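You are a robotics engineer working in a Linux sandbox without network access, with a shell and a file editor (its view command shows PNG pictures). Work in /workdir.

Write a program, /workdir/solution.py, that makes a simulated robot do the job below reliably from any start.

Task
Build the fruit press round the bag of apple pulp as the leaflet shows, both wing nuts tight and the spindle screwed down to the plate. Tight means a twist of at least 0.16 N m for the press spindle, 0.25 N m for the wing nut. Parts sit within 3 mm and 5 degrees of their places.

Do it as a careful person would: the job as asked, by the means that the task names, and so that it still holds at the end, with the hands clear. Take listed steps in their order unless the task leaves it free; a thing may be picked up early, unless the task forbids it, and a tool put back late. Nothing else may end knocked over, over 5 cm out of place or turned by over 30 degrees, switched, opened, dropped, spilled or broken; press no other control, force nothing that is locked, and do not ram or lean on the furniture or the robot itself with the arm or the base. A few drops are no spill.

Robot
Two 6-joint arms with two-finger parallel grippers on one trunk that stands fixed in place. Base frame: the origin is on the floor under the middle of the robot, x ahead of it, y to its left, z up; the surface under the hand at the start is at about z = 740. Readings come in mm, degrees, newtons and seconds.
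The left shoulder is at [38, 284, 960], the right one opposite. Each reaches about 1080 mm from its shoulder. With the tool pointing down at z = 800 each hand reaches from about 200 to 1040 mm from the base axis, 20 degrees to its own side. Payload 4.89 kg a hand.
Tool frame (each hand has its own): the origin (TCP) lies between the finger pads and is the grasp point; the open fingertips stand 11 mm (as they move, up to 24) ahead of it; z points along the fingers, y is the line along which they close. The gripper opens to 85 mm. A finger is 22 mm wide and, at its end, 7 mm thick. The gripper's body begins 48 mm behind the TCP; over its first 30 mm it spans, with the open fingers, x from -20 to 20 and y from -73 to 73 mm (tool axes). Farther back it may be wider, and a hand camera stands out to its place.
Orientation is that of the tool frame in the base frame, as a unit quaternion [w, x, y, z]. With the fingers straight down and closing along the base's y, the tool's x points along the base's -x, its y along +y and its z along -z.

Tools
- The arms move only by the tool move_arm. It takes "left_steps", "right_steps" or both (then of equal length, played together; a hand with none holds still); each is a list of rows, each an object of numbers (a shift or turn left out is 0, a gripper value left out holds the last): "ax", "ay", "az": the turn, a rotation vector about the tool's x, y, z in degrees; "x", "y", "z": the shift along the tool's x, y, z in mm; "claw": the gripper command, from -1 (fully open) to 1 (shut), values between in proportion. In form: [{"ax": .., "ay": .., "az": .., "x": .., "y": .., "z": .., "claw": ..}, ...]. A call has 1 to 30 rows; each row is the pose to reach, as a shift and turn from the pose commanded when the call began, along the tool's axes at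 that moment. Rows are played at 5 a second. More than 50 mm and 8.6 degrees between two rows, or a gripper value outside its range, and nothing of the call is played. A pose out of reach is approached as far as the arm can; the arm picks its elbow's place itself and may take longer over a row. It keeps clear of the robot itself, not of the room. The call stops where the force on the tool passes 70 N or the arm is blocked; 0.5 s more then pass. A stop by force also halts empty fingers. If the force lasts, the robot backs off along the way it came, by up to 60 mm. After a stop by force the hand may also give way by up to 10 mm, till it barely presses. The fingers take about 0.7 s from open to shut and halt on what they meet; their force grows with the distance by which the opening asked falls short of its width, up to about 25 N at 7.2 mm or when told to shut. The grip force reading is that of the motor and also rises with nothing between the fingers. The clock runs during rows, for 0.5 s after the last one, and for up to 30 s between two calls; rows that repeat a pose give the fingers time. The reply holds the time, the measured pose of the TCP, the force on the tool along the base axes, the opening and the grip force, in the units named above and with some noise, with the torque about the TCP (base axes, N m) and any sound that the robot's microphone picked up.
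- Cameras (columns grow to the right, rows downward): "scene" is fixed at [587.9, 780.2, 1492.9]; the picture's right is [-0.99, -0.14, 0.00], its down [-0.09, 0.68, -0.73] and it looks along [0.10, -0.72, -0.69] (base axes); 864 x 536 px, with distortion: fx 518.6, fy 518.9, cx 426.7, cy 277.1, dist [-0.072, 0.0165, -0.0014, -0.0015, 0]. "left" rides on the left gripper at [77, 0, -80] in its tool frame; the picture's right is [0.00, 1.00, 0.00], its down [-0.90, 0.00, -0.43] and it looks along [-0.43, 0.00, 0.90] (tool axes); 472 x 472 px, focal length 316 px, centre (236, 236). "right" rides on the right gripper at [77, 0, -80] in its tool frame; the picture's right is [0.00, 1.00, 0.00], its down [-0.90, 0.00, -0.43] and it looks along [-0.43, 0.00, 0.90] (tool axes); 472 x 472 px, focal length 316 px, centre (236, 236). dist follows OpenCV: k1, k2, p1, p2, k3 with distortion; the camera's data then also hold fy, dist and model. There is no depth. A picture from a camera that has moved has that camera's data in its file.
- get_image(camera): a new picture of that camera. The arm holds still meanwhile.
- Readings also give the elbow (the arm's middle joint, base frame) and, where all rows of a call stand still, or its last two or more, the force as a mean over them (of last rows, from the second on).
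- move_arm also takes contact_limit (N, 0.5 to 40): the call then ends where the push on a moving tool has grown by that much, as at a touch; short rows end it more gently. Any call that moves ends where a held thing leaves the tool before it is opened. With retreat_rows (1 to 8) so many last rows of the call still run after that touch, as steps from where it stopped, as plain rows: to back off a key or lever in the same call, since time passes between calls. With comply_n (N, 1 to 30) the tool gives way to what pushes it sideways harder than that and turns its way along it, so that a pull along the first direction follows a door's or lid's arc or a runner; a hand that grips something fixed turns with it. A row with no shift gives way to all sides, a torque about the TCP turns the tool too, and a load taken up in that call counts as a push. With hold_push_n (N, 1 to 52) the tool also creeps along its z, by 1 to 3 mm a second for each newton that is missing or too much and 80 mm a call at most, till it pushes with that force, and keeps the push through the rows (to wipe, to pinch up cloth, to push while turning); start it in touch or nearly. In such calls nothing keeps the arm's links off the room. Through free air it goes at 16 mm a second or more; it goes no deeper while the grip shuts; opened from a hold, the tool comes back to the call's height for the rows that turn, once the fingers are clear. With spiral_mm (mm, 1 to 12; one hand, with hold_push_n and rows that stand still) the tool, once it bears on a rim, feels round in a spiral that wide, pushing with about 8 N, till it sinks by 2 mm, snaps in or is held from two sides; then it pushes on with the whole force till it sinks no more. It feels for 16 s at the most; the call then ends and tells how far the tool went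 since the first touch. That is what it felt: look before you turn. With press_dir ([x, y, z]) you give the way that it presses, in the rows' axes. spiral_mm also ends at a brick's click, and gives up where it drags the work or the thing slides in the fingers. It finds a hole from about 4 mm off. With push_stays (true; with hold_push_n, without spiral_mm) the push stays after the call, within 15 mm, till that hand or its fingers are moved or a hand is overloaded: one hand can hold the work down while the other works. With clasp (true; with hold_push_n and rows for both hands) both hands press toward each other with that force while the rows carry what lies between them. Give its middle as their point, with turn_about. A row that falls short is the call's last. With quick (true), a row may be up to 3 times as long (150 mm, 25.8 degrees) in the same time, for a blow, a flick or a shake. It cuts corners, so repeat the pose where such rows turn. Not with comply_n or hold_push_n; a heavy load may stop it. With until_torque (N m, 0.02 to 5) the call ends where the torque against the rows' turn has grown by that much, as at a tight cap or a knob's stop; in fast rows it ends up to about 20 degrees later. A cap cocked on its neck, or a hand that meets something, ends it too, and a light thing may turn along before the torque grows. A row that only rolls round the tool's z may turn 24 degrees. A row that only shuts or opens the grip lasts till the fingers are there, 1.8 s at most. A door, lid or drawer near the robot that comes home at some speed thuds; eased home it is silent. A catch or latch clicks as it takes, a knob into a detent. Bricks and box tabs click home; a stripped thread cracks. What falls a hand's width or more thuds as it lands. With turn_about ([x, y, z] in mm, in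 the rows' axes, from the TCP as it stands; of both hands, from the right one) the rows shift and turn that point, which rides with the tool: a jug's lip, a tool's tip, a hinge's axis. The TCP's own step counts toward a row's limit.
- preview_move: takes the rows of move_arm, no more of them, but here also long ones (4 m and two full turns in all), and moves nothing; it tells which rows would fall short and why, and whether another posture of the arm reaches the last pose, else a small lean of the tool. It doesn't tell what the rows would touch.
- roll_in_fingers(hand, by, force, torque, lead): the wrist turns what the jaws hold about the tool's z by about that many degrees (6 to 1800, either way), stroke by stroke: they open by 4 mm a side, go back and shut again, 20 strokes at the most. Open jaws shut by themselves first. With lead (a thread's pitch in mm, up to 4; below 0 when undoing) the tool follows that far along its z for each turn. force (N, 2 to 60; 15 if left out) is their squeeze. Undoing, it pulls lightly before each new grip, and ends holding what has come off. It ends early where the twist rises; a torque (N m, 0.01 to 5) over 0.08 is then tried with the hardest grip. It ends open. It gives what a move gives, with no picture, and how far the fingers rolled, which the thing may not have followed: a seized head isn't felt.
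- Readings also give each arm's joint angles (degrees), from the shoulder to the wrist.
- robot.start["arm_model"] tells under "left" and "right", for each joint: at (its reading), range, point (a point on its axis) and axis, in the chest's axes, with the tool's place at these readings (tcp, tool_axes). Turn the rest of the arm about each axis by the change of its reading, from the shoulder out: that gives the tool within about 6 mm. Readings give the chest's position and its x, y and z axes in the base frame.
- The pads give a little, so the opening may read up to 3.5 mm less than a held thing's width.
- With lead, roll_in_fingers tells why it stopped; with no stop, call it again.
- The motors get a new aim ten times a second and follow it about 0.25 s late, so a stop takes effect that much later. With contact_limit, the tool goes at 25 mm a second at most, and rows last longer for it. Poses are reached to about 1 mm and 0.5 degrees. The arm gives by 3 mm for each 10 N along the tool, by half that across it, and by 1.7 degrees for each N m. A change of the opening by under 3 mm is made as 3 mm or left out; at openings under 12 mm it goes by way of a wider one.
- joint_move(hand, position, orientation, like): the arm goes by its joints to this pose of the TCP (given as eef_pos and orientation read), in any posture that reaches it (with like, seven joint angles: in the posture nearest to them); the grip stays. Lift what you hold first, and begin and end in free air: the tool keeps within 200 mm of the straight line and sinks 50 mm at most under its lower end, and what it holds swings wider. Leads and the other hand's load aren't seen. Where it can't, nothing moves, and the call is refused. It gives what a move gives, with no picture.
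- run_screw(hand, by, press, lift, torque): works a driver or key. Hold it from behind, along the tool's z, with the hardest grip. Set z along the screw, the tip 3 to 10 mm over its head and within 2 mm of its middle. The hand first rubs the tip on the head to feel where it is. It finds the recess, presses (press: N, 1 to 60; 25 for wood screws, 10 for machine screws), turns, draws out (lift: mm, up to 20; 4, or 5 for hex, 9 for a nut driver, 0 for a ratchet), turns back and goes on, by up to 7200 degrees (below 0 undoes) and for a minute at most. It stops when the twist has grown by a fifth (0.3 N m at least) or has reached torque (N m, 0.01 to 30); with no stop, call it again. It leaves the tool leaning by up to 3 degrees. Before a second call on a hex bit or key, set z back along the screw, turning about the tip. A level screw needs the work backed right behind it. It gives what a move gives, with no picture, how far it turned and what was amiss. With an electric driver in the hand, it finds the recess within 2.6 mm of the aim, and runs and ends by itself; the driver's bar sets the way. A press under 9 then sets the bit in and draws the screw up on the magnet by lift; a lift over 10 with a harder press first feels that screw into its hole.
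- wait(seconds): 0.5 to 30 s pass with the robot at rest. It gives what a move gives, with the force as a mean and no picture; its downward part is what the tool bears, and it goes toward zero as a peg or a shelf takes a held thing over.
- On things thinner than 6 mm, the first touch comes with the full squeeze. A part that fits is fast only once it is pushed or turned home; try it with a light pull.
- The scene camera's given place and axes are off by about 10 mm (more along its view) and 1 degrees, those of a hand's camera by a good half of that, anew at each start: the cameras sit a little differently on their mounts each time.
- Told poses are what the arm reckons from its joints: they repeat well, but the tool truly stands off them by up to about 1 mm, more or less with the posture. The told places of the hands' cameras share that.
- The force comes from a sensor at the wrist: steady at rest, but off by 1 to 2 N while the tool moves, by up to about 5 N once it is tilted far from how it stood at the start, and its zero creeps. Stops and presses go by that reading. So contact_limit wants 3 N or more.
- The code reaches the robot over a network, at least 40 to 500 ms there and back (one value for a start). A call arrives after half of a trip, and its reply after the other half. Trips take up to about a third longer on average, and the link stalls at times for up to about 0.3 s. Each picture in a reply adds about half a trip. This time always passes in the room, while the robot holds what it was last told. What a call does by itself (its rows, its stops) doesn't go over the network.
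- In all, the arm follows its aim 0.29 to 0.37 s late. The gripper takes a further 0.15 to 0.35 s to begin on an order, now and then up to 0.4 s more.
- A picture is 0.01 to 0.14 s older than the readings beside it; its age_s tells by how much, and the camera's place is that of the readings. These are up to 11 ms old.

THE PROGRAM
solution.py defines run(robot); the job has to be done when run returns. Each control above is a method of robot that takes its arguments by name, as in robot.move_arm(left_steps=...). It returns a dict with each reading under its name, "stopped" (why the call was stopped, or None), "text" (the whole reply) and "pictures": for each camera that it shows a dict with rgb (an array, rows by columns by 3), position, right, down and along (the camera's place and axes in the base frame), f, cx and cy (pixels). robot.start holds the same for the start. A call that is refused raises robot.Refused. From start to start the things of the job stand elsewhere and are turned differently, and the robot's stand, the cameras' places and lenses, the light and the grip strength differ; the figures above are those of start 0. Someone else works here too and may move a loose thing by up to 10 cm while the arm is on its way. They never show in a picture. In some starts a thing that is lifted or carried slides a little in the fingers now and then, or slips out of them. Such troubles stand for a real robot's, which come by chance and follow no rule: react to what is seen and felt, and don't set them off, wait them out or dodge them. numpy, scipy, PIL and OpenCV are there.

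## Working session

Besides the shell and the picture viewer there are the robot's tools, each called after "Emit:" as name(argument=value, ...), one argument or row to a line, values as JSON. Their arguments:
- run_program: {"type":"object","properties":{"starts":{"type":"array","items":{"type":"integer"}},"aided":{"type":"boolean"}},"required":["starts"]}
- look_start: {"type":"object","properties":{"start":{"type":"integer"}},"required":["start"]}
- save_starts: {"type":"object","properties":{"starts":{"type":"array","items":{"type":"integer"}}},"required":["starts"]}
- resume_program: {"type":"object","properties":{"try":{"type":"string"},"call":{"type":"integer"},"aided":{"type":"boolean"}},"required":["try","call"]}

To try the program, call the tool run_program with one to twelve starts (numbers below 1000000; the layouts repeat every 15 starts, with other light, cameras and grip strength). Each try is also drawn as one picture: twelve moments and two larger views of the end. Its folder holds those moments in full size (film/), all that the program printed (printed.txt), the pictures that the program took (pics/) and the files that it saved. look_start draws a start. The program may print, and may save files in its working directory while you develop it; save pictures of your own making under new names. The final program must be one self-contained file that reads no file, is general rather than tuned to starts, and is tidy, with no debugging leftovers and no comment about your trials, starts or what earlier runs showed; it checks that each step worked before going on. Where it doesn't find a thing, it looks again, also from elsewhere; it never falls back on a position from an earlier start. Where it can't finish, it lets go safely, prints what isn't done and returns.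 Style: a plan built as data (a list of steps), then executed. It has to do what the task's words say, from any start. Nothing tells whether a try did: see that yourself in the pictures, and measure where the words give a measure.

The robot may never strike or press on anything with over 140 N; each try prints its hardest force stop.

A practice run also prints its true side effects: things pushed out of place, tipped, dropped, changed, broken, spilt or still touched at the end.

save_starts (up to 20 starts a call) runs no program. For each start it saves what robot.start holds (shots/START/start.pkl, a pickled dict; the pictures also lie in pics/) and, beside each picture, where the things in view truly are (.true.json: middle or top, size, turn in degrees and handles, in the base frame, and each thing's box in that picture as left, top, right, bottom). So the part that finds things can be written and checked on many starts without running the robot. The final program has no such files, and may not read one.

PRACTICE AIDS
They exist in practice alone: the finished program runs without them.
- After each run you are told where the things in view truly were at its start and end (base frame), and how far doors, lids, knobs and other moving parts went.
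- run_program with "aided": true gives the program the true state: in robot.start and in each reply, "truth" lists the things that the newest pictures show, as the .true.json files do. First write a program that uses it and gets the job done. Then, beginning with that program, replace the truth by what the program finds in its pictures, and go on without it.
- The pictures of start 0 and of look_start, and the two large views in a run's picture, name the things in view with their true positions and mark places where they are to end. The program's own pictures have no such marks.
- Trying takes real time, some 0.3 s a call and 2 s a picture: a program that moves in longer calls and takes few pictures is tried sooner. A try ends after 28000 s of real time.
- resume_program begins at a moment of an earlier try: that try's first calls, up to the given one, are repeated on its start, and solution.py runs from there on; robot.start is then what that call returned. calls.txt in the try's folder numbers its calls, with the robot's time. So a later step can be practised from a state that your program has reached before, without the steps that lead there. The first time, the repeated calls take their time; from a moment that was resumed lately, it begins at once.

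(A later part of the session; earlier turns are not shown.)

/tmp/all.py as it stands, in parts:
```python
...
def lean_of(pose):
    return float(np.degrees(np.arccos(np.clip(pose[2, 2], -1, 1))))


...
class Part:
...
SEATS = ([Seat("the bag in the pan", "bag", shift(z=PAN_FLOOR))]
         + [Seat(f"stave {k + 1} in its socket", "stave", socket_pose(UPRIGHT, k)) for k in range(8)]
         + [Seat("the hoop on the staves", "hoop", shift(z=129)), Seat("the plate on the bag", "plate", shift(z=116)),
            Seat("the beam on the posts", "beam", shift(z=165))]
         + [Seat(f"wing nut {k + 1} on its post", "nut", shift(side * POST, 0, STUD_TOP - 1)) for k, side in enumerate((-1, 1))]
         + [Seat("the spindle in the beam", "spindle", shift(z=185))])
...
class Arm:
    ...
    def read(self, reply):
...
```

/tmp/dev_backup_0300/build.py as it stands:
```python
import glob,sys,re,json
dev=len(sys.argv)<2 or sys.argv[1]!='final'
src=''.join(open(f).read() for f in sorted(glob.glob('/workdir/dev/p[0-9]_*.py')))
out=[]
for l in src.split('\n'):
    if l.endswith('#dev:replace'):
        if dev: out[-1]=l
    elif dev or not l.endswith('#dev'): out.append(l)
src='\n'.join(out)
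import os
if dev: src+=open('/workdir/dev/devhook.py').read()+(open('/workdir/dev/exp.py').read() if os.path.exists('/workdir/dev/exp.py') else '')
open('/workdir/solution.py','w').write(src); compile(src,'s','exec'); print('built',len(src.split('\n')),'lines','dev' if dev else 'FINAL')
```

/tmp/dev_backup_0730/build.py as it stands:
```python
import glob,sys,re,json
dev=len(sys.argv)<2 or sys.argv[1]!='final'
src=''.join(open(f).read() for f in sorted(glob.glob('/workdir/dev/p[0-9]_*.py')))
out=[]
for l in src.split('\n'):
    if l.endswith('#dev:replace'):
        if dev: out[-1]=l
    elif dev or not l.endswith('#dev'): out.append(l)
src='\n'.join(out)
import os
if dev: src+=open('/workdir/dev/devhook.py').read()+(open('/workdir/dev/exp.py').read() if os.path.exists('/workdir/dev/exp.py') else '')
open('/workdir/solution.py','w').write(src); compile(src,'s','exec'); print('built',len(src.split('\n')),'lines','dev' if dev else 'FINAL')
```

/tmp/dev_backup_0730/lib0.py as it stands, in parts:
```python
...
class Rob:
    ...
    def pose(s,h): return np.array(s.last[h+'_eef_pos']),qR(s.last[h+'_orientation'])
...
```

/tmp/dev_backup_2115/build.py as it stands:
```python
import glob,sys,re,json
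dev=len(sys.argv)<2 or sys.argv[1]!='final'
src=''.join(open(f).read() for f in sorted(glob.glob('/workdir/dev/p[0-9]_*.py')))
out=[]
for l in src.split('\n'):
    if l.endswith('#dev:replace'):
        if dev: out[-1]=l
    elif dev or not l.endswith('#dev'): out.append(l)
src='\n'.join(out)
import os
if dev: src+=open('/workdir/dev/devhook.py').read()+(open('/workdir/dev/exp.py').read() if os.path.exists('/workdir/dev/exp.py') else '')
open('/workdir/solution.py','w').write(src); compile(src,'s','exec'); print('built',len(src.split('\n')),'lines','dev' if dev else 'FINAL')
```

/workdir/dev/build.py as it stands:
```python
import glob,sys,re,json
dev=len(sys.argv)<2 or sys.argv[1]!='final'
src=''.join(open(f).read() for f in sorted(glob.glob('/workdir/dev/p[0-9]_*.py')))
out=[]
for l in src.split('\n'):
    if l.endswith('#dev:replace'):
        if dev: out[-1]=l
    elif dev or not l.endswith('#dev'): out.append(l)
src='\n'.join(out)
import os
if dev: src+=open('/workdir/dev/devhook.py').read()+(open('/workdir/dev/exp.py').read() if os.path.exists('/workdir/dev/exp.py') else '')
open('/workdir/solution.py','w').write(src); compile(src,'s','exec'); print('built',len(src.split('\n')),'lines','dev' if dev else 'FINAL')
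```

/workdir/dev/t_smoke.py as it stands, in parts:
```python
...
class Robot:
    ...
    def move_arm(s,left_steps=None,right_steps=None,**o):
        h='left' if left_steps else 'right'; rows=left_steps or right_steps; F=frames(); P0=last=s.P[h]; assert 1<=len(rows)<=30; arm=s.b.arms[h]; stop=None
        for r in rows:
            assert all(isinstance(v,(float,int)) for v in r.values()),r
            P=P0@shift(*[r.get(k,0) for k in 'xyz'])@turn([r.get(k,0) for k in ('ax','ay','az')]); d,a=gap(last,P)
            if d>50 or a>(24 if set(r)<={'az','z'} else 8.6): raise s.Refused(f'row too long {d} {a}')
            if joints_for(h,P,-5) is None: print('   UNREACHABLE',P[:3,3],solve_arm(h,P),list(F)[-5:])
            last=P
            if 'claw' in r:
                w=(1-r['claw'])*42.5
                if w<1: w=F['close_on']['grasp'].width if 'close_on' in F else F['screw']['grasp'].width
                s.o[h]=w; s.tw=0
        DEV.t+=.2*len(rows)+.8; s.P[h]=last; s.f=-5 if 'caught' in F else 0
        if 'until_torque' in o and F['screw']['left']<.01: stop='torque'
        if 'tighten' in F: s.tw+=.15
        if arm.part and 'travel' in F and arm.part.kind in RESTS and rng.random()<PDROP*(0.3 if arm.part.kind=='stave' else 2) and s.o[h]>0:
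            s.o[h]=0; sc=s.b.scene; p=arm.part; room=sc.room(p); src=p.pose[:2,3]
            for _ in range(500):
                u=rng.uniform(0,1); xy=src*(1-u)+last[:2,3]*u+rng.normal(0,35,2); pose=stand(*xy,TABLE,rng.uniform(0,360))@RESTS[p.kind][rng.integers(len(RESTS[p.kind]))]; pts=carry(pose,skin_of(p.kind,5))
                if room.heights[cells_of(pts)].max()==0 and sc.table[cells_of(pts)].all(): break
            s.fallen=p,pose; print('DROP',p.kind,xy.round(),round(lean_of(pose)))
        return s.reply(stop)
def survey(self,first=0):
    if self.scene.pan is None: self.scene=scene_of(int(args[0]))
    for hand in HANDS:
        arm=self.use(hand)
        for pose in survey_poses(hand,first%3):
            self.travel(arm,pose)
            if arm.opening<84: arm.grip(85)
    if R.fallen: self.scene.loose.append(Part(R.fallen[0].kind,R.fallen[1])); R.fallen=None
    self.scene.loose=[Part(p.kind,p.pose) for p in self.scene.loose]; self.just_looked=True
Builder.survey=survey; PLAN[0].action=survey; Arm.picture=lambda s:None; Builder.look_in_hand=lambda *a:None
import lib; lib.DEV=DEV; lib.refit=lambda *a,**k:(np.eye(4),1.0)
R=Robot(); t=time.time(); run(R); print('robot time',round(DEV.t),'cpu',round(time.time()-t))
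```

```bash
cd /workdir/dev; cat lib.py; cat t_plan.py; sed -n 288,345p p5_plan.py
```

```text
import sys,os,pickle,glob,time
sys.path.insert(0,'/workdir/dev')
_src=''.join(open(f).read() for f in sorted(glob.glob('/workdir/dev/p[0-9]_*.py')))
open('/tmp/all.py','w').write(_src)
exec(compile(_src,'/tmp/all.py','exec'))
exec(open('/workdir/dev/x_vis.py').read())
from sv import shots,true_things
NAMES={'press pan':'pan','stave':'stave','muslin pulp bag':'bag','steel hoop':'hoop','pressing plate':'plate','cross beam':'beam','wing nut':'nut','press spindle':'spindle'}
def true_pose(t):
    k=NAMES[t['name']]; c=t['centre']
    if k=='stave' and t['tilt']>45: return k,shift(*c)@turn(Z*t['yaw'])@turn(X*90)@shift(z=-46)
    P=stand(c[0],c[1],t['foot_top_z'][0],t['yaw'])
    return k,(P@shift(0,10.3,0) if k=='pan' else P)
def overlay(p,pts,scale=3,pad=25,dots=True,size=None):
    uv=p.project(pts); lo=np.maximum(uv.min(0)-pad,0).astype(int); hi=np.minimum(uv.max(0)+pad,472).astype(int)
    if size: scale=size/max(hi-lo)
    im=cv2.resize(p.rgb[lo[1]:hi[1],lo[0]:hi[0],::-1].clip(0,255).astype(np.uint8),None,fx=scale,fy=scale,interpolation=cv2.INTER_CUBIC)
    if dots:
        for q in (uv-lo)*scale: cv2.circle(im,(int(q[0]),int(q[1])),1,(255,0,0),-1)
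    return im
def sheet(ims,cols,out='/tmp/a.png'):
    h=max(i.shape[0] for i in ims); w=max(i.shape[1] for i in ims); W=np.zeros(((len(ims)+cols-1)//cols*h,cols*w,3),np.uint8)
    for k,i in enumerate(ims): W[k//cols*h:k//cols*h+i.shape[0],k%cols*w:k%cols*w+i.shape[1]]=i
    cv2.imwrite(out,W)
np.set_printoptions(precision=2,suppress=True,linewidth=170)
def survey_pics(s,idx=None):
    MM=pickle.load(open('/workdir/dev/mounts.pkl','rb')); S=shots(s); out=[]
    for h in HANDS:
        P=[pic(d,MM[s,h]) for i,d in enumerate(S[h]) if idx is None or i in idx[h]]; t=table_tint(P)
        for p in P: p.tint=t; mask_gripper(p,MM[s,h],85)
        out+=P
    return out,[true_pose(t) for t in true_things(S)]
def mid(k,P): return carry(P,[0,0,46 if k=='stave' else 0])
def load(f):
    d=pickle.load(open(f,'rb')); p=Picture(cv2.imdecode(d['png'],1),d['pose'],d['focal'],d['centre'],d['tint']); mask_gripper(p,d['mount'],d['opening']); d['pic']=p; d['tool']=d['pose']@inverse(d['mount']); d['n']=int(os.path.basename(f)[:3]); return d
MID={'pan': [0, -10.3, 94], 'stave': [0, 0, 46], 'bag': [0, 0, 33], 'hoop': [0, 0, 8], 'plate': [0, 0, 21.5], 'beam': [0, 0, 11], 'nut': [0, 0, 10], 'spindle': [0, 0, 48.5]}
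def truth_of(d,k,P):
    T=[t for t in d['truth'] or [] if NAMES.get(t['name'])==k]; m=carry(P,MID[k])
    if not T: return None,None
    t=min(T,key=lambda t:norm(t['centre']-m)); return t,m-t['centre']
def scene_of(f):
    d=pickle.load(open(f,'rb')); s=Scene(); s.pan=Part('pan',d['pan']); s.seated={SEATS[k]:Part(SEATS[k].kind,p) for k,p in d['seated'].items()}; s.loose=[Part(*p) for p in d['loose']]; s.clutter=d['clutter'].astype(np.float32); s.table=d['table']; return s,d
def load_survey(f):
    d=pickle.load(open(f,'rb')); P=[]
    for q in d['pics']:
        p=Picture(cv2.imdecode(q['png'],1),q['pose'],q['focal'],q['centre'],q['tint']); p.clear=np.unpackbits(q['clear'])[:472*472].reshape(472,472).astype(np.float32); P.append(p)
    T={}
    for L in d['truth']:
        for t in L or []: T[t['name'],tuple(np.round(np.array(t['centre'])/4))]=t
    return P,[Part(*q) for q in d['parts']],list(T.values()),d['seated']
def crops(P,c,half,n=3,size=300):
    V=sorted([p for p in P if p.shows(p.project(np.array(c,float)))],key=lambda p:norm(p.eye-c))[:n]
    return [overlay(p,np.array(c)+half*np.array([[1,1,0],[-1,-1,0],[1,-1,0],[-1,1,0]]),pad=0,dots=False,size=size) for p in V]
def first_survey(start):
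    """The first 24 pictures of a start's newest run, and the true poses of its layout."""
    import json
    if start<15: P,T=survey_pics(start); return P,[Part(*t) for t in T]
    f=f'/workdir/dev/first/{start}.pkl'
    if not os.path.exists(f):
        d=[d for d in sorted(glob.glob(f'/workdir/runs/0??_start{start}/pics/')) if d[14:17] not in ('022','025') and d[14:17]>'020'][-1]
        out=[]
        for h in HANDS:
            names=sorted(glob.glob(d+f'*_{h}.png'),key=lambda n:int(os.path.basename(n).split('_')[0]))[1:13]
            S=[dict(json.load(open(n[:-3]+'json')),rgb=cv2.imread(n)[...,::-1],name=n) for n in names]; m,_=find_mount(S)
            out.append((m,[dict(s,rgb=open(s['name'],'rb').read()) for s in S]))
        pickle.dump((out,[true_pose(t) for t in true_things(shots(start%15))]),open(f,'wb'))
    out,T=pickle.load(open(f,'rb')); R=[]
    for m,S in out:
        P=[pic(dict(s,rgb=cv2.imdecode(np.frombuffer(s['rgb'],np.uint8),1)[...,::-1]),m) for s in S]; t=table_tint(P)
        for p in P: p.tint=t; mask_gripper(p,m,85)
        R+=P
    return R,[Part(*t) for t in T]
def first_starts(): return sorted({*range(15)}|{int(f[:-4]) for f in os.listdir('/workdir/dev/first')}|{int(f.split('start')[1].split('/')[0]) for f in glob.glob('/workdir/runs/0??_start*/pics/') if f[14:17]>'020'})
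def survey_file(run,k): return sorted(glob.glob(f'/workdir/runs/{run}/looks/*_survey.pkl'),key=lambda f:int(os.path.basename(f).split('_')[0]))[k]
def fixtures_of(run):
    f=sorted(glob.glob(f'/workdir/runs/{run}/state/*'))[1]; return pickle.load(open(f,'rb'))['clutter'].astype(np.float32)
def show(P,part,known,n=4,size=300):
    V=sorted([p for p in P if p.shows(p.project(middle_of(part)[:3,3]))],key=lambda p:norm(p.eye-part.pose[:3,3]))[:n]; m=model_of([part],known)
    return [overlay(p,carry(part.pose,m(carry(inverse(part.pose),p.eye)).points),pad=14,size=size) for p in V]
import sys; sys.path.insert(0,'/workdir/dev')
from lib import *
cv2.setNumThreads(1)
def scene_of(s):
    K,C,T,E=pickle.load(open(f'/tmp/found{s}.pkl','rb')); P=[Part(*k) for k in K]
    for p in P:
        if p.kind=='stave' and lean_of(p.pose)<5 and abs(p.pose[2,3]-TABLE)<3: p.pose[2,3]=TABLE
    return Scene(P[0],{},P[1:],C,C,T)
def tilt(T): return round(180-lean_of(T))
def do(sc,leg,at,o):
    room=sc.room(leg.part); g=leg.grasp; tool=taken_at(leg.part,g)@g.pose; h=leg.hand
    n=len(route(sc.room(),h,at[h],backed_off(tool),tool_points(g.opening),45))
    over=HANDLING[leg.part.kind].over if leg.seat else SET_DOWN
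    w=(room,h,drawn_out(room,leg.part,tool),shift(z=over)@leg.goal@g.pose,tool_points(g.width,leg.part.kind,inverse(g.pose))); low=low_route(*w); n+=len(low or route(*w,40))
    at[h]=backed_off(leg.goal@g.pose,True); a,b=tilt(tool),tilt(leg.goal@g.pose)
    o.append(f"{'' if low else '^'}{leg.part.kind[:3]}{h[0].upper()}{a or ''}{'/%d'%b if a!=b else ''}"+('' if leg.seat else '>(%d,%d)'%tuple(leg.goal[:2,3])))
    leg.part.pose=leg.goal
    if leg.seat: sc.loose.remove(leg.part); sc.seated[leg.seat]=leg.part
if __name__=='__main__':
  for s in map(int,sys.argv[1:]):
    sc=scene_of(s); o=[]; t=time.time(); at={h:MIRROR[h]@shift(520,560,1080)@pointing(0)@MIRROR[h] for h in HANDS}
    try:
        goal=handy_place(sc)
        for _ in range(8):
            leg=leg_out_of_the_way(sc,goal)
            if not leg: break
            do(sc,leg,at,o)
        if goal is not sc.pan.pose:
            h,g=way_to_pull(sc,goal); o.append(f'PULL{h[0]}{tilt(g.pose)} {(goal-sc.pan.pose)[:2,3]} {wrap(yaw_of(goal)-yaw_of(sc.pan.pose)):.0f}'); sc.move_press(goal)
        o.append(f'[{time.time()-t:.0f}s]')
        for seat in SEATS:
            for _ in range(4):
                if seat in sc.seated: break
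                do(sc,next_leg(sc,seat),at,o)
        for h in HANDS:
            try: v=view_of_press(sc.room(),h,sc.pan.pose); o.append(f'V{tilt(v)}')
            except Trouble: o.append('Vnone')
    except Exception as e:
        import traceback; o.append('FAIL '+repr(e)+('' if isinstance(e,Trouble) else traceback.format_exc()))
    print(s,f'{time.time()-t:.0f}s',' '.join(o).replace('staL ','s '),flush=True)

    def move_press(self, pose):
        change = pose @ inverse(self.pan.pose)
        for part in self.press:
            part.pose = change @ part.pose


def taken_at(part, grasp):
    """The pose that a part takes as the fingers close: they level a flat one that lies askew, and turn a stave their way."""
    pose = part.pose
    if abs(pose[2, 1]) > 0.8 and part.kind != "bag" and not grasp.rough:
        askew, pose = abs(pose[2, 0]), pose @ turn(Z * np.degrees(np.arctan(-pose[2, 0] / pose[2, 1])))
        if part.kind == "stave":
            pitch = np.degrees(np.arctan(pose[2, 2] / pose[2, 1]))
            pose = shift(z=-15 * askew) @ pose @ shift(z=46) @ turn(X * pitch * (abs(pitch) < 3)) @ shift(z=-46)
        clearance = carry(pose, skin_of(part.kind, 5))[:, 2].min() - TABLE
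        pose = shift(z=-clearance * (clearance < 3)) @ pose
    if grasp.spin and abs(pose[2, :3]).max() > 0.98:
        pivot = shift(*carry(pose @ grasp.pose, 17 * Z))
        pose = pivot @ turn(Z * grasp.spin) @ inverse(pivot) @ pose
    return pose


def backed_off(tool, letting_go=False):
    """The pose from which the fingers slide in, or to which they slide out."""
    return tool @ shift(z=-70 if tool[2, 2] > -0.55 else -28 if letting_go and tool[2, 2] < -0.8 else -45)


def can_come_and_go(room, hand, tool, back, grasp):
    """Whether the open fingers can slide between these poses, and shut at the first."""
    return (room.admits(hand, tool, tool_points(grasp.width))
            and all(room.admits(hand, pose, tool_points(grasp.opening)) for pose in [tool] + between(tool, back, 16)))


def drawn_out(room, part, tool):
    """Where the tool takes a part first: straight up, or back along its fingers from under something."""
    return backed_off(tool) if room.covers(part) else shift(z=HANDLING[part.kind].lift) @ tool


def can_take(room, hand, part, grasp):
    tool = taken_at(part, grasp) @ grasp.pose
    if tool[2, 2] > -0.35 or not at_ease(hand, tool, backed_off(tool)) or not can_come_and_go(room, hand, tool, backed_off(tool), grasp):
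        return False
    free, points = drawn_out(room, part, tool), tool_points(grasp.width, part.kind, inverse(grasp.pose))
    return at_ease(hand, free) and climb_is_free(room, hand, climb(hand, free, points, TABLE + 120), points)


def reaches_goal(hand, goal, grasp, over):
    tool = goal @ grasp.pose
    return tool[2, 2] < -0.35 and at_ease(hand, shift(z=over) @ tool, tool, backed_off(tool, True))


def can_put(room, hand, kind, goal, grasp, over):
    tool = goal @ grasp.pose
    if not reaches_goal(hand, goal, grasp, over) or not can_come_and_go(room, hand, tool, backed_off(tool, True), grasp):
        return False
    points = tool_points(grasp.width, kind, inverse(grasp.pose))
    return climb_is_free(room, hand, climb(hand, shift(z=over) @ tool, points, TABLE + 210), points)
```

```bash
cd /workdir/dev; sed -i 's/return Scene(P\[0\],{},P\[1:\],C,C,T)/return Scene(pan=P[0],loose=P[1:],clutter=C,fixtures=C,table=T)/' t_plan.py; grep -n "Scene(" t_*.py; export OMP_NUM_THREADS=1; (for a in "0 0.2 1" "3 0.2 2" "7 0.2 3"; do echo "== $a"; timeout 180 python t_smoke.py $a 2>&1 | grep -v "LEG" | tail -22; done) > /tmp/s1.txt & (for a in "10 0.2 4" "5 0.2 5" "12 0.2 6"; do echo "== $a"; timeout 180 python t_smoke.py $a 2>&1 | grep -v LEG | tail -22; done) > /tmp/s2.txt; wait; cat /tmp/s1.txt /tmp/s2.txt
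```

```text
t_again.py:9:    b=Builder.__new__(Builder); sc=b.scene=Scene(); sc.pan=parts[0]; sc.seated=dict(zip(SEATS,parts[1:ns+1])); sc.fixtures=fixtures_of(run)
t_plan.py:8:    return Scene(pan=P[0],loose=P[1:],clutter=C,fixtures=C,table=T)
== 0 0.2 1
Trouble at 'put wing nut 2 on its post': no nut is to be had
    fit
 1216 PULL left [713. -28. 740.] -177.8389213436823 -> [753. 132. 740.] -177.8389213436823 w 9
Trouble at 'put wing nut 2 on its post': no nut is to be had
    fit
 1316 PULL right [753. 132. 740.] -177.8389213436823 -> [713. -28. 740.] -177.8389213436823 w 9
Trouble at 'put wing nut 2 on its post': no nut is to be had
    fit
 1423 PULL left [713. -28. 740.] -177.8389213436823 -> [753. 132. 740.] -177.8389213436823 w 9
Trouble at 'put wing nut 2 on its post': no nut is to be had
    fit
Trouble at 'put wing nut 2 on its post': no nut is to be had
    fit
Trouble at 'put wing nut 2 on its post': no nut is to be had
    fit
Trouble at 'put wing nut 2 on its post': no nut is to be had
    fit
Trouble at 'put wing nut 2 on its post': no nut is to be had
    fit
Not done: put wing nut 2 on its post; tighten wing nut 2 on its post; put the spindle in the beam; tighten the spindle in the beam; check the finished press
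Not done from: put wing nut 2 on its post
robot time 1745 cpu 82
== 3 0.2 2
    send < play < move < travel < set_down < carry_out < fit
DROP bag [721. -59.] 0
Trouble at 'put the bag in the pan': the bag has left the fingers
    send < play < move < travel < set_down < carry_out < fit
DROP stave [658.  83.] 90
Trouble at 'put stave 7 in its socket': the stave has left the fingers
    send < play < move < travel < insert < carry_out < fit
DROP nut [ 674. -145.] 98
Trouble at 'put wing nut 1 on its post': the nut has left the fingers
    send < play < move < travel < insert < carry_out < fit
DROP nut [ 657. -149.] 0
Trouble at 'put wing nut 1 on its post': the nut has left the fingers
    send < play < move < travel < set_down < carry_out < fit
DROP nut [661. 129.] 98
Trouble at 'put wing nut 1 on its post': the nut has left the fingers
    send < play < move < travel < insert < carry_out < fit
DROP nut [673.  -3.] 0
Trouble at 'put wing nut 1 on its post': the nut has left the fingers
    send < play < move < travel < insert < carry_out < fit
The press is built.
The press is built.
robot time 2188 cpu 67
== 7 0.2 3
Trouble at 'put wing nut 2 on its post': the nut has left the fingers
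    send < play < move < travel < insert < carry_out < fit
Trouble at 'put wing nut 2 on its post': no nut is to be had
    fit
 1078 PULL right [800. 114. 740.] 95.93118497986818 -> [760. -46. 740.] 95.93118497986818 w 26
Trouble at 'put wing nut 2 on its post': no nut is to be had
    fit
 1183 PULL left [760. -46. 740.] 95.93118497986818 -> [720. 114. 740.] 95.93118497986818 w 26
Trouble at 'put wing nut 2 on its post': no nut is to be had
    fit
 1281 PULL right [720. 114. 740.] 95.93118497986818 -> [760. -46. 740.] 95.93118497986818 w 26
Trouble at 'put wing nut 2 on its post': no nut is to be had
    fit
Trouble at 'put wing nut 2 on its post': no nut is to be had
    fit
Trouble at 'put wing nut 2 on its post': no nut is to be had
    fit
Trouble at 'put wing nut 2 on its post': no nut is to be had
    fit
Not done: put wing nut 2 on its post; tighten wing nut 2 on its post; put the spindle in the beam; tighten the spindle in the beam; check the finished press
Not done from: put wing nut 2 on its post
robot time 1535 cpu 73
== 10 0.2 4
Trouble at 'put wing nut 2 on its post': no nut is to be had
    fit
  938 PULL right [817. 190. 740.] 109.16909300731399 -> [777.  30. 740.] 109.16909300731399 w 9
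Trouble at 'put wing nut 2 on its post': no nut is to be had
    fit
 1048 PULL left [777.  30. 740.] 109.169093007314 -> [817. 190. 740.] 109.169093007314 w 9
Trouble at 'put wing nut 2 on its post': no nut is to be had
    fit
 1146 PULL right [817. 190. 740.] 109.16909300731402 -> [777.  30. 740.] 109.16909300731402 w 9
Trouble at 'put wing nut 2 on its post': no nut is to be had
    fit
Trouble at 'put wing nut 2 on its post': no nut is to be had
    fit
Trouble at 'put wing nut 2 on its post': no nut is to be had
    fit
Trouble at 'put wing nut 2 on its post': no nut is to be had
    fit
Trouble at 'put wing nut 2 on its post': no nut is to be had
    fit
Not done: put wing nut 2 on its post; tighten wing nut 2 on its post; put the spindle in the beam; tighten the spindle in the beam; check the finished press
Not done from: put wing nut 2 on its post
robot time 1475 cpu 58
== 5 0.2 5
  102 PULL left [825.  39. 740.] -87.26828560807077 -> [775.  59. 740.] -87.26828560807077 w 16
DROP stave [826. 208.] 90
Trouble at 'put stave 3 in its socket': the stave has left the fingers
    send < play < move < travel < insert < carry_out < fit
DROP nut [646. -90.] 0
Trouble at 'put wing nut 1 on its post': the nut has left the fingers
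    send < play < move < travel < insert < carry_out < fit
DROP nut [631. -65.] 98
Trouble at 'put wing nut 2 on its post': the nut has left the fingers
    send < play < move < travel < set_down < carry_out < fit
DROP spindle [915. -82.] 87
Trouble at 'put the spindle in the beam': the spindle has left the fingers
    send < play < move < travel < insert < carry_out < fit
DROP spindle [683. -37.] 87
Trouble at 'put the spindle in the beam': the spindle has left the fingers
    send < play < move < travel < insert < carry_out < fit
Trouble at 'tighten the spindle in the beam': there is no free way for the arm
    route < travel < screw
The press is built.
The press is built.
robot time 1727 cpu 72
== 12 0.2 6
Trouble at 'put the bag in the pan': no bag is to be had
    fit
  315 PULL left [798. 117. 740.] 36.8431368431873 -> [708.  17. 740.] 36.8431368431873 w 16
Trouble at 'put the bag in the pan': no bag is to be had
    fit
  415 PULL left [708.  17. 740.] 36.843136843187295 -> [798. 127. 740.] 36.843136843187295 w 16
Trouble at 'put the bag in the pan': no bag is to be had
    fit
  514 PULL left [798. 127. 740.] 36.84313684318729 -> [708.  17. 740.] 36.84313684318729 w 16
Trouble at 'put the bag in the pan': no bag is to be had
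    fit
Trouble at 'put the bag in the pan': no bag is to be had
    fit
Trouble at 'put the bag in the pan': no bag is to be had
    fit
Trouble at 'put the bag in the pan': no bag is to be had
    fit
Trouble at 'put the bag in the pan': no bag is to be had
    fit
Not done: put the bag in the pan; put stave 1 in its socket; put stave 2 in its socket; put stave 3 in its socket; put stave 4 in its socket; put stave 5 in its socket; put stave 6 in its socket; put stave 7 in its socket; put stave 8 in its socket; put the hoop on the staves; put the plate on the bag; put the beam on the posts; put wing nut 1 on its post; tighten wing nut 1 on its post; put wing nut 2 on its post; tighten wing nut 2 on its post; put the spindle in the beam; tighten the spindle in the beam; check the finished press
Not done from: put the bag in the pan
robot time 832 cpu 98
```

```bash
cd /workdir/dev; cat p6_arm.py
```

```text
# ---------------------------------------------------------------- the arms

class Arm:
    """One arm with its gripper and camera, commanded by poses in the base frame."""

    def __init__(self, robot, hand):
        self.robot, self.hand = robot, hand
        self.mount = self.tint = None
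        self.part = self.held = self.grasp = self.origin = self.lost = None
        self.read(robot.start)
        self.aim = self.pose

    def read(self, reply):
        w, *xyz = reply[f"{self.hand}_orientation"]
        self.pose = shift(*reply[f"{self.hand}_eef_pos"])
        self.pose[:3, :3] = Rotation.from_quat([*xyz, w]).as_matrix()
        self.force = np.array(reply.get(f"{self.hand}_mean force", reply[f"{self.hand}_force"]), float)
        self.twist = reply[f"{self.hand}_wrist_torque"][2]
        self.opening = reply[f"{self.hand}_opening"]
        self.stopped = reply.get("stopped")
        DEV.reply(self, reply)  #dev

    def send(self, rows, end, **options):
        """Play rows that end at this pose; tells whether they ran to their end."""
        self.read(self.robot.move_arm(**{f"{self.hand}_steps": rows}, **options))
        self.aim = self.pose if self.stopped or "hold_push_n" in options else end
        if self.part:
            self.part.pose = self.pose @ self.held
            if self.opening < (2 if self.grasp.rough else self.grasp.width - 5.5):
                self.lost, self.part = self.part, None
                raise Trouble(f"the {self.lost.kind} has left the fingers")
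        return not self.stopped

    def play(self, poses, opening=None, **options):
        while poses:
            count = sum(1 for _ in itertools.takewhile(lambda pose: gap(self.aim, pose)[1] < 170, poses[:30]))
            changes = [inverse(self.aim) @ pose for pose in poses[:count]]
            rows = [dict(zip(("x", "y", "z", "ax", "ay", "az"), np.r_[change[:3, 3], rotvec(change)].round(3).tolist())) for change in changes]
            if opening is not None:
                rows[0]["claw"] = claw(opening)
            if not self.send(rows, poses[count - 1], **options):
                return False
            poses = poses[count:]
        return True

    def line(self, goal, step=15, **options):
        return self.play(between(self.aim, goal, step, 5) + [goal], **options)

    def move(self, poses, opening=None):
        """Go through free air."""
        distance, angle = gap(self.aim, self.pose)
        if distance > 1.5 or angle > 1:
            self.aim = self.pose
        rows = between(self.aim, poses[0], 25) + [row for a, b in zip(poses, poses[1:] + poses[-1:]) for row in between(a, b, 48, 8.4)]
        arrived = self.play(rows, opening)
        if arrived and gap(self.pose, poses[-1])[0] > 8:
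            self.rest()
        distance, angle = gap(self.pose, poses[-1])
        if not arrived or distance > 8 or angle > 4:
            DEV.log("   MOVE FAILED", arrived, distance, angle, self.stopped, self.pose[:3, 3], poses[-1][:3, 3], self.force, self.opening)  #dev
            raise Trouble(f"the {self.hand} arm did not get where it was sent")

    def place(self, goal):
        """Go the short way through free air to a pose, and correct what the joints say is left."""
        self.move(between(self.aim, goal, 12, 4))
        for _ in range(2):
            distance, angle = gap(self.pose, goal)
            if distance > 1.1 or angle > 0.6:
                self.aim = self.pose
                self.play([goal, goal])

    def grip(self, opening):
        self.send([{"claw": claw(opening)}], self.aim)

    def roll(self, angle, sink=0.0, step=20.0, **options):
        """Turn about the fingers' axis, clockwise as seen from the wrist, and follow along it."""
        if abs(self.rolled + angle) > MAX_ROLL:
            raise Trouble(f"the {self.hand} wrist cannot roll so far")
        shares = np.linspace(0, 1, int(np.clip(np.ceil(abs(angle) / step), 1, 30)) + 1)[1:].tolist()
        rows = [{"az": angle * share, "z": sink * share} for share in shares]
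        return self.send(rows, self.aim @ shift(z=sink) @ turn(Z * angle), **options)

    def rest(self):
        self.read(self.robot.wait(seconds=0.5))

    def steady_twist(self, count=4):
        """The twist about the vertical, as a mean of several readings."""
        readings = []
        for _ in range(count):
            self.rest()
            readings.append(self.twist)
        return float(np.mean(readings))

    @property
    def rolled(self):
        """How far the wrist stands clockwise of its middle."""
        return float(solve_arm(self.hand, self.aim)[0][5] * ROLL_SENSE[self.hand])

    def points(self, opening=None):
        opening = self.opening if opening is None else opening
        return tool_points(opening, self.part.kind, self.held) if self.part else tool_points(opening)

    def snap(self):
        shot = self.robot.get_image(camera=self.hand)["pictures"][self.hand]
        shot = DEV.snap(self)  #dev:replace
        return shot

    def develop(self, shot):
        """A picture with the camera's true pose, the fingers masked out."""
        told = shift(*shot["position"])
        told[:3, :3] = Rotation.from_matrix(np.stack([shot["right"], shot["down"], shot["along"]], 1)).as_matrix()
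        picture = Picture(shot["rgb"], told @ inverse(CAMERA_MOUNT) @ self.mount, shot["f"], (shot["cx"], shot["cy"]), self.tint)
        mask_gripper(picture, self.mount, self.opening)
        return picture

    def picture(self):
        return self.develop(self.snap())


def claw(opening):
    return float(np.clip(1 - 2 * opening / 85, -1, 1))


def mirrored(hand, pose):
    return MIRROR[hand] @ pose @ MIRROR[hand]


def parking(hand):
    return mirrored(hand, shift(520, 560, 1080) @ pointing())


def survey_poses(hand, number):
    """Tool poses from which one hand sees its half of the table; each round has others."""
    poses = []
    aside, spin, height = [(0, 0, 1060), (-100, -50, 1045), (-50, -110, 1050)][number]
    for radius, yaw, tilt, sides in ((0, 0, 5, (690, 470, 250, 30)), (790, 75, 0, (60, 260, 480, 700)), (885, 150, 12, (700, 480, 260, 60))):
        for y in np.clip(np.add(sides, aside), 0, None):
            x = ARM_FOOT[0] + np.sqrt(radius ** 2 - (y - ARM_FOOT[1]) ** 2) if radius else 660 + aside / 2
            swing = np.degrees(np.arctan2(y - ARM_FOOT[1], x - ARM_FOOT[0])) if radius else 0
            poses.append(mirrored(hand, shift(x, y, height) @ turn(Z * swing) @ turn(-Y * tilt) @ pointing(yaw + spin)))
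    return [pose for pose in poses if joints_for(hand, pose) is not None]
```

```bash
cd /workdir/dev; python - <<'E'
s=open('t_smoke.py').read()
s=s.replace("    if R.fallen: self.scene.loose.append(Part(R.fallen[0].kind,R.fallen[1])); R.fallen=None\n","""    if R.fallen: self.scene.loose.append(Part(R.fallen[0].kind,R.fallen[1])); R.fallen=None
    elif len(self.scene.parts)<len(SEATS)+1 and self.scene.lost: self.scene.loose.append(self.scene.lost); print('   (shifted part put back in scene)',self.scene.lost.kind,self.scene.lost.pose[:3,3],lean_of(self.scene.lost.pose))
""")
s=s.replace("if w<1: w=F['close_on']['grasp'].width if","if w<1: w=F['close_on']['grasp'].width if")
open('t_smoke.py','w').write(s)
E
export OMP_NUM_THREADS=1; (for a in "0 0.2 1" "7 0.2 3"; do echo "== $a"; timeout 250 python t_smoke.py $a 2>&1 | grep -v "LEG stave\|send <\|^    fit" | tail -32; done) > /tmp/s1.txt & (for a in "10 0.2 4"  "12 0.2 6"; do echo "== $a"; timeout 250 python t_smoke.py $a 2>&1 | grep -v "LEG stave\|send <\|^    fit" | tail -32; done) > /tmp/s2.txt; wait; cat /tmp/s1.txt /tmp/s2.txt | cut -c1-170
```

```text
== 0 0.2 1
Trouble at 'put stave 8 in its socket': the stave has left the fingers
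  747 LEG hoop left tilt 0 w 20 [880. 361. 740.] -> the hoop on the staves
  776 LEG plate right tilt 24 w 30 [1007. -169.  740.] -> the plate on the bag
  809 LEG beam right tilt 0 w 36 [ 673. -303.  740.] -> the beam on the posts
  839 LEG nut right tilt 0 w 16.5 [ 920. -218.  740.] -> wing nut 1 on its post
 1018 LEG nut left tilt 24 w 16.5 [943.  -5. 740.] -> [855.  70. 740.]
DROP nut [894.  32.] 98
Trouble at 'put wing nut 2 on its post': the nut has left the fingers
 1113 LEG nut left tilt 20 w 14.62942560144927 [901.  38. 749.] -> [877.  76. 749.]
Trouble at 'put wing nut 2 on its post': no nut is to be had
   (shifted part put back in scene) nut [877.28  76.65 745.29] 98.0
 1211 LEG nut left tilt 0 w 39 [877.  77. 745.] -> [855.  75. 749.]
DROP nut [827.  35.] 98
Trouble at 'put wing nut 2 on its post': the nut has left the fingers
 1315 LEG nut left tilt 40 w 13.43276338177509 [818.  35. 749.] -> [831. 100. 749.]
DROP nut [816.  84.] 98
Trouble at 'put wing nut 2 on its post': the nut has left the fingers
 1409 LEG nut left tilt 20 w 39 [809.  91. 749.] -> [805. 121. 749.]
DROP nut [840.  66.] 98
Trouble at 'put wing nut 2 on its post': the nut has left the fingers
 1504 LEG nut left tilt 50 w 39 [845.  58. 749.] -> [855.  70. 740.]
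DROP nut [942.  44.] 0
Trouble at 'put wing nut 2 on its post': the nut has left the fingers
 1603 LEG nut left tilt 12 w 39 [942.  44. 740.] -> [855.  70. 740.]
DROP nut [897.  41.] 0
Trouble at 'put wing nut 2 on its post': the nut has left the fingers
 1697 LEG nut left tilt 12 w 16.5 [897.  41. 740.] -> [855.  70. 740.]
 1724 LEG nut left tilt 0 w 16.5 [855.  70. 740.] -> wing nut 2 on its post
 1907 LEG spindle right tilt 0 w 20 [ 921. -323.  746.] -> the spindle in the beam
The press is built.
The press is built.
robot time 2106 cpu 90
== 7 0.2 3
DROP nut [723.  33.] 0
Trouble at 'put wing nut 2 on its post': the nut has left the fingers
  858 LEG nut left tilt 12 w 16.5 [723.  33. 740.] -> [690. -20. 740.]
  888 LEG nut left tilt 0 w 16.5 [690. -20. 740.] -> wing nut 2 on its post
DROP nut [729. 201.] 0
Trouble at 'put wing nut 2 on its post': the nut has left the fingers
  977 LEG nut left tilt 20 w 8.809278222519083 [729. 201. 740.] -> [870. 280. 740.]
Trouble at 'put wing nut 2 on its post': no nut is to be had
   (shifted part put back in scene) nut [869.99 280.01 740.  ] 0.0
 1078 LEG nut left tilt 0 w 16.5 [870. 280. 740.] -> wing nut 2 on its post
DROP nut [841. 221.] 0
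Trouble at 'put wing nut 2 on its post': the nut has left the fingers
 1169 LEG nut left tilt 48 w 39 [841. 221. 740.] -> [885. 265. 740.]
 1197 LEG nut left tilt 0 w 16.5 [885. 265. 740.] -> wing nut 2 on its post
DROP nut [810. 260.] 0
Trouble at 'put wing nut 2 on its post': the nut has left the fingers
 1285 LEG nut left tilt 24 w 16.5 [810. 260. 740.] -> [885. 265. 740.]
 1313 LEG nut left tilt 0 w 16.5 [885. 265. 740.] -> wing nut 2 on its post
DROP nut [883. 198.] 0
Trouble at 'put wing nut 2 on its post': the nut has left the fingers
 1408 LEG nut left tilt 12 w 16.5 [883. 198. 740.] -> [885. 265. 740.]
 1436 LEG nut left tilt 0 w 16.5 [885. 265. 740.] -> wing nut 2 on its post
 1613 LEG spindle right tilt 24 w 20 [ 869. -341.  746.] -> the spindle in the beam
DROP spindle [893.  11.] 87
Trouble at 'put the spindle in the beam': the spindle has left the fingers
 1716 PULL left [800. 114. 740.] 95.93118497986818 -> [750. 134. 740.] 95.93118497986818 w 9
Trouble at 'put the spindle in the beam': no spindle is to be had
 1807 LEG spindle right tilt 6 w 12.6 [927. -23. 745.] -> [942.  19. 745.]
 1835 LEG spindle right tilt 27 w 12 [942.  19. 741.] -> the spindle in the beam
The press is built.
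The press is built.
robot time 2031 cpu 92
== 10 0.2 4
  742 LEG nut left tilt 0 w 16.5 [765.  25. 740.] -> wing nut 2 on its post
DROP nut [803.  74.] 98
Trouble at 'put wing nut 2 on its post': the nut has left the fingers
  837 LEG nut left tilt 20 w 14.490448719305618 [793.  78. 749.] -> [771.  13. 749.]
Trouble at 'put wing nut 2 on its post': no nut is to be had
   (shifted part put back in scene) nut [770.81  13.58 745.3 ] 98.0
  938 LEG nut right tilt 20 w 39 [771.  14. 745.] -> [765.   5. 749.]
DROP nut [742. -10.] 98
Trouble at 'put wing nut 2 on its post': the nut has left the fingers
 1036 LEG nut left tilt 50 w 39 [748.  -3. 749.] -> [765.  25. 740.]
 1066 LEG nut left tilt 0 w 16.5 [765.  25. 740.] -> wing nut 2 on its post
DROP nut [708. 188.] 98
Trouble at 'put wing nut 2 on its post': the nut has left the fingers
 1158 LEG nut left tilt 20 w 39 [698. 187. 749.] -> [760.  49. 749.]
DROP nut [675. 184.] 98
Trouble at 'put wing nut 2 on its post': the nut has left the fingers
 1250 LEG nut left tilt 0 w 13.351812642767413 [675. 174. 749.] -> [780.   1. 749.]
Trouble at 'put wing nut 2 on its post': no nut is to be had
   (shifted part put back in scene) nut [780.01   0.14 745.29] 98.0
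 1351 LEG nut left tilt 20 w 39 [780.   0. 745.] -> [765.   5. 749.]
DROP nut [799.  36.] 0
Trouble at 'put wing nut 2 on its post': the nut has left the fingers
 1449 LEG nut right tilt 12 w 16.5 [799.  36. 740.] -> [780.  25. 740.]
 1483 LEG nut left tilt 0 w 16.5 [780.  25. 740.] -> wing nut 2 on its post
DROP nut [753.   1.] 98
Trouble at 'put wing nut 2 on its post': the nut has left the fingers
 1579 LEG nut right tilt 0 w 39 [743.   2. 749.] -> [765.   5. 749.]
DROP nut [747.  30.] 0
Trouble at 'put wing nut 2 on its post': the nut has left the fingers
Not done: put wing nut 2 on its post; tighten wing nut 2 on its post; put the spindle in the beam; tighten the spindle in the beam; check the finished press
Not done from: put wing nut 2 on its post
robot time 1606 cpu 71
== 12 0.2 6
Trouble at 'put wing nut 1 on its post': the nut has left the fingers
  935 LEG nut left tilt 50 w 39 [744. -51. 749.] -> [705. -50. 740.]
  969 LEG nut right tilt 0 w 16.5 [705. -50. 740.] -> wing nut 1 on its post
 1153 LEG nut right tilt 24 w 16.5 [1028. -164.  740.] -> [705. -50. 740.]
 1184 LEG nut left tilt 0 w 16.5 [705. -50. 740.] -> wing nut 2 on its post
DROP nut [734. -27.] 0
Trouble at 'put wing nut 2 on its post': the nut has left the fingers
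 1283 LEG nut left tilt 0 w 16.5 [734. -27. 740.] -> wing nut 2 on its post
DROP nut [743.   4.] 98
Trouble at 'put wing nut 2 on its post': the nut has left the fingers
 1378 LEG nut left tilt 0 w 15.847598823087878 [752.   6. 749.] -> [699. -48. 749.]
Trouble at 'put wing nut 2 on its post': no nut is to be had
   (shifted part put back in scene) nut [699.7  -48.23 745.29] 98.0
 1484 LEG nut left tilt 50 w 39 [700. -48. 745.] -> [705. -50. 740.]
DROP nut [731.  12.] 98
Trouble at 'put wing nut 2 on its post': the nut has left the fingers
 1586 LEG nut right tilt 44 w 39 [735.   3. 749.] -> [729. -55. 749.]
 1608 LEG nut right tilt 50 w 39 [729. -55. 745.] -> [705. -50. 740.]
DROP nut [ 664. -131.] 98
Trouble at 'put wing nut 2 on its post': the nut has left the fingers
 1706 LEG nut right tilt 44 w 39 [ 655. -128.  749.] -> [705. -50. 740.]
DROP nut [648. -75.] 98
Trouble at 'put wing nut 2 on its post': the nut has left the fingers
 1806 LEG nut left tilt 44 w 39 [650. -85. 749.] -> [705. -50. 740.]
 1836 LEG nut left tilt 0 w 16.5 [705. -50. 740.] -> wing nut 2 on its post
DROP nut [713. -41.] 0
Trouble at 'put wing nut 2 on its post': the nut has left the fingers
 1931 LEG nut left tilt 0 w 16.5 [713. -41. 740.] -> wing nut 2 on its post
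 2118 LEG spindle right tilt 24 w 20 [ 900. -208.  746.] -> the spindle in the beam
The press is built.
The press is built.
robot time 2324 cpu 89
```

```bash
cd /workdir; cp /tmp/exp_injected.py dev/exp.py; python dev/build.py; python /tmp/undef.py | head
```

```text
built 2250 lines dev
unused local swing between 90
unused local across match_edges 226
unused local moved misses 281
unused local sides lathe 422
unused local side finger_solids 456
unused local pixels __init__ 603
unused local cells guesses 624
unused local spin guesses 624
unused local anyhow search 734
unused local clouds shape_at 767
```

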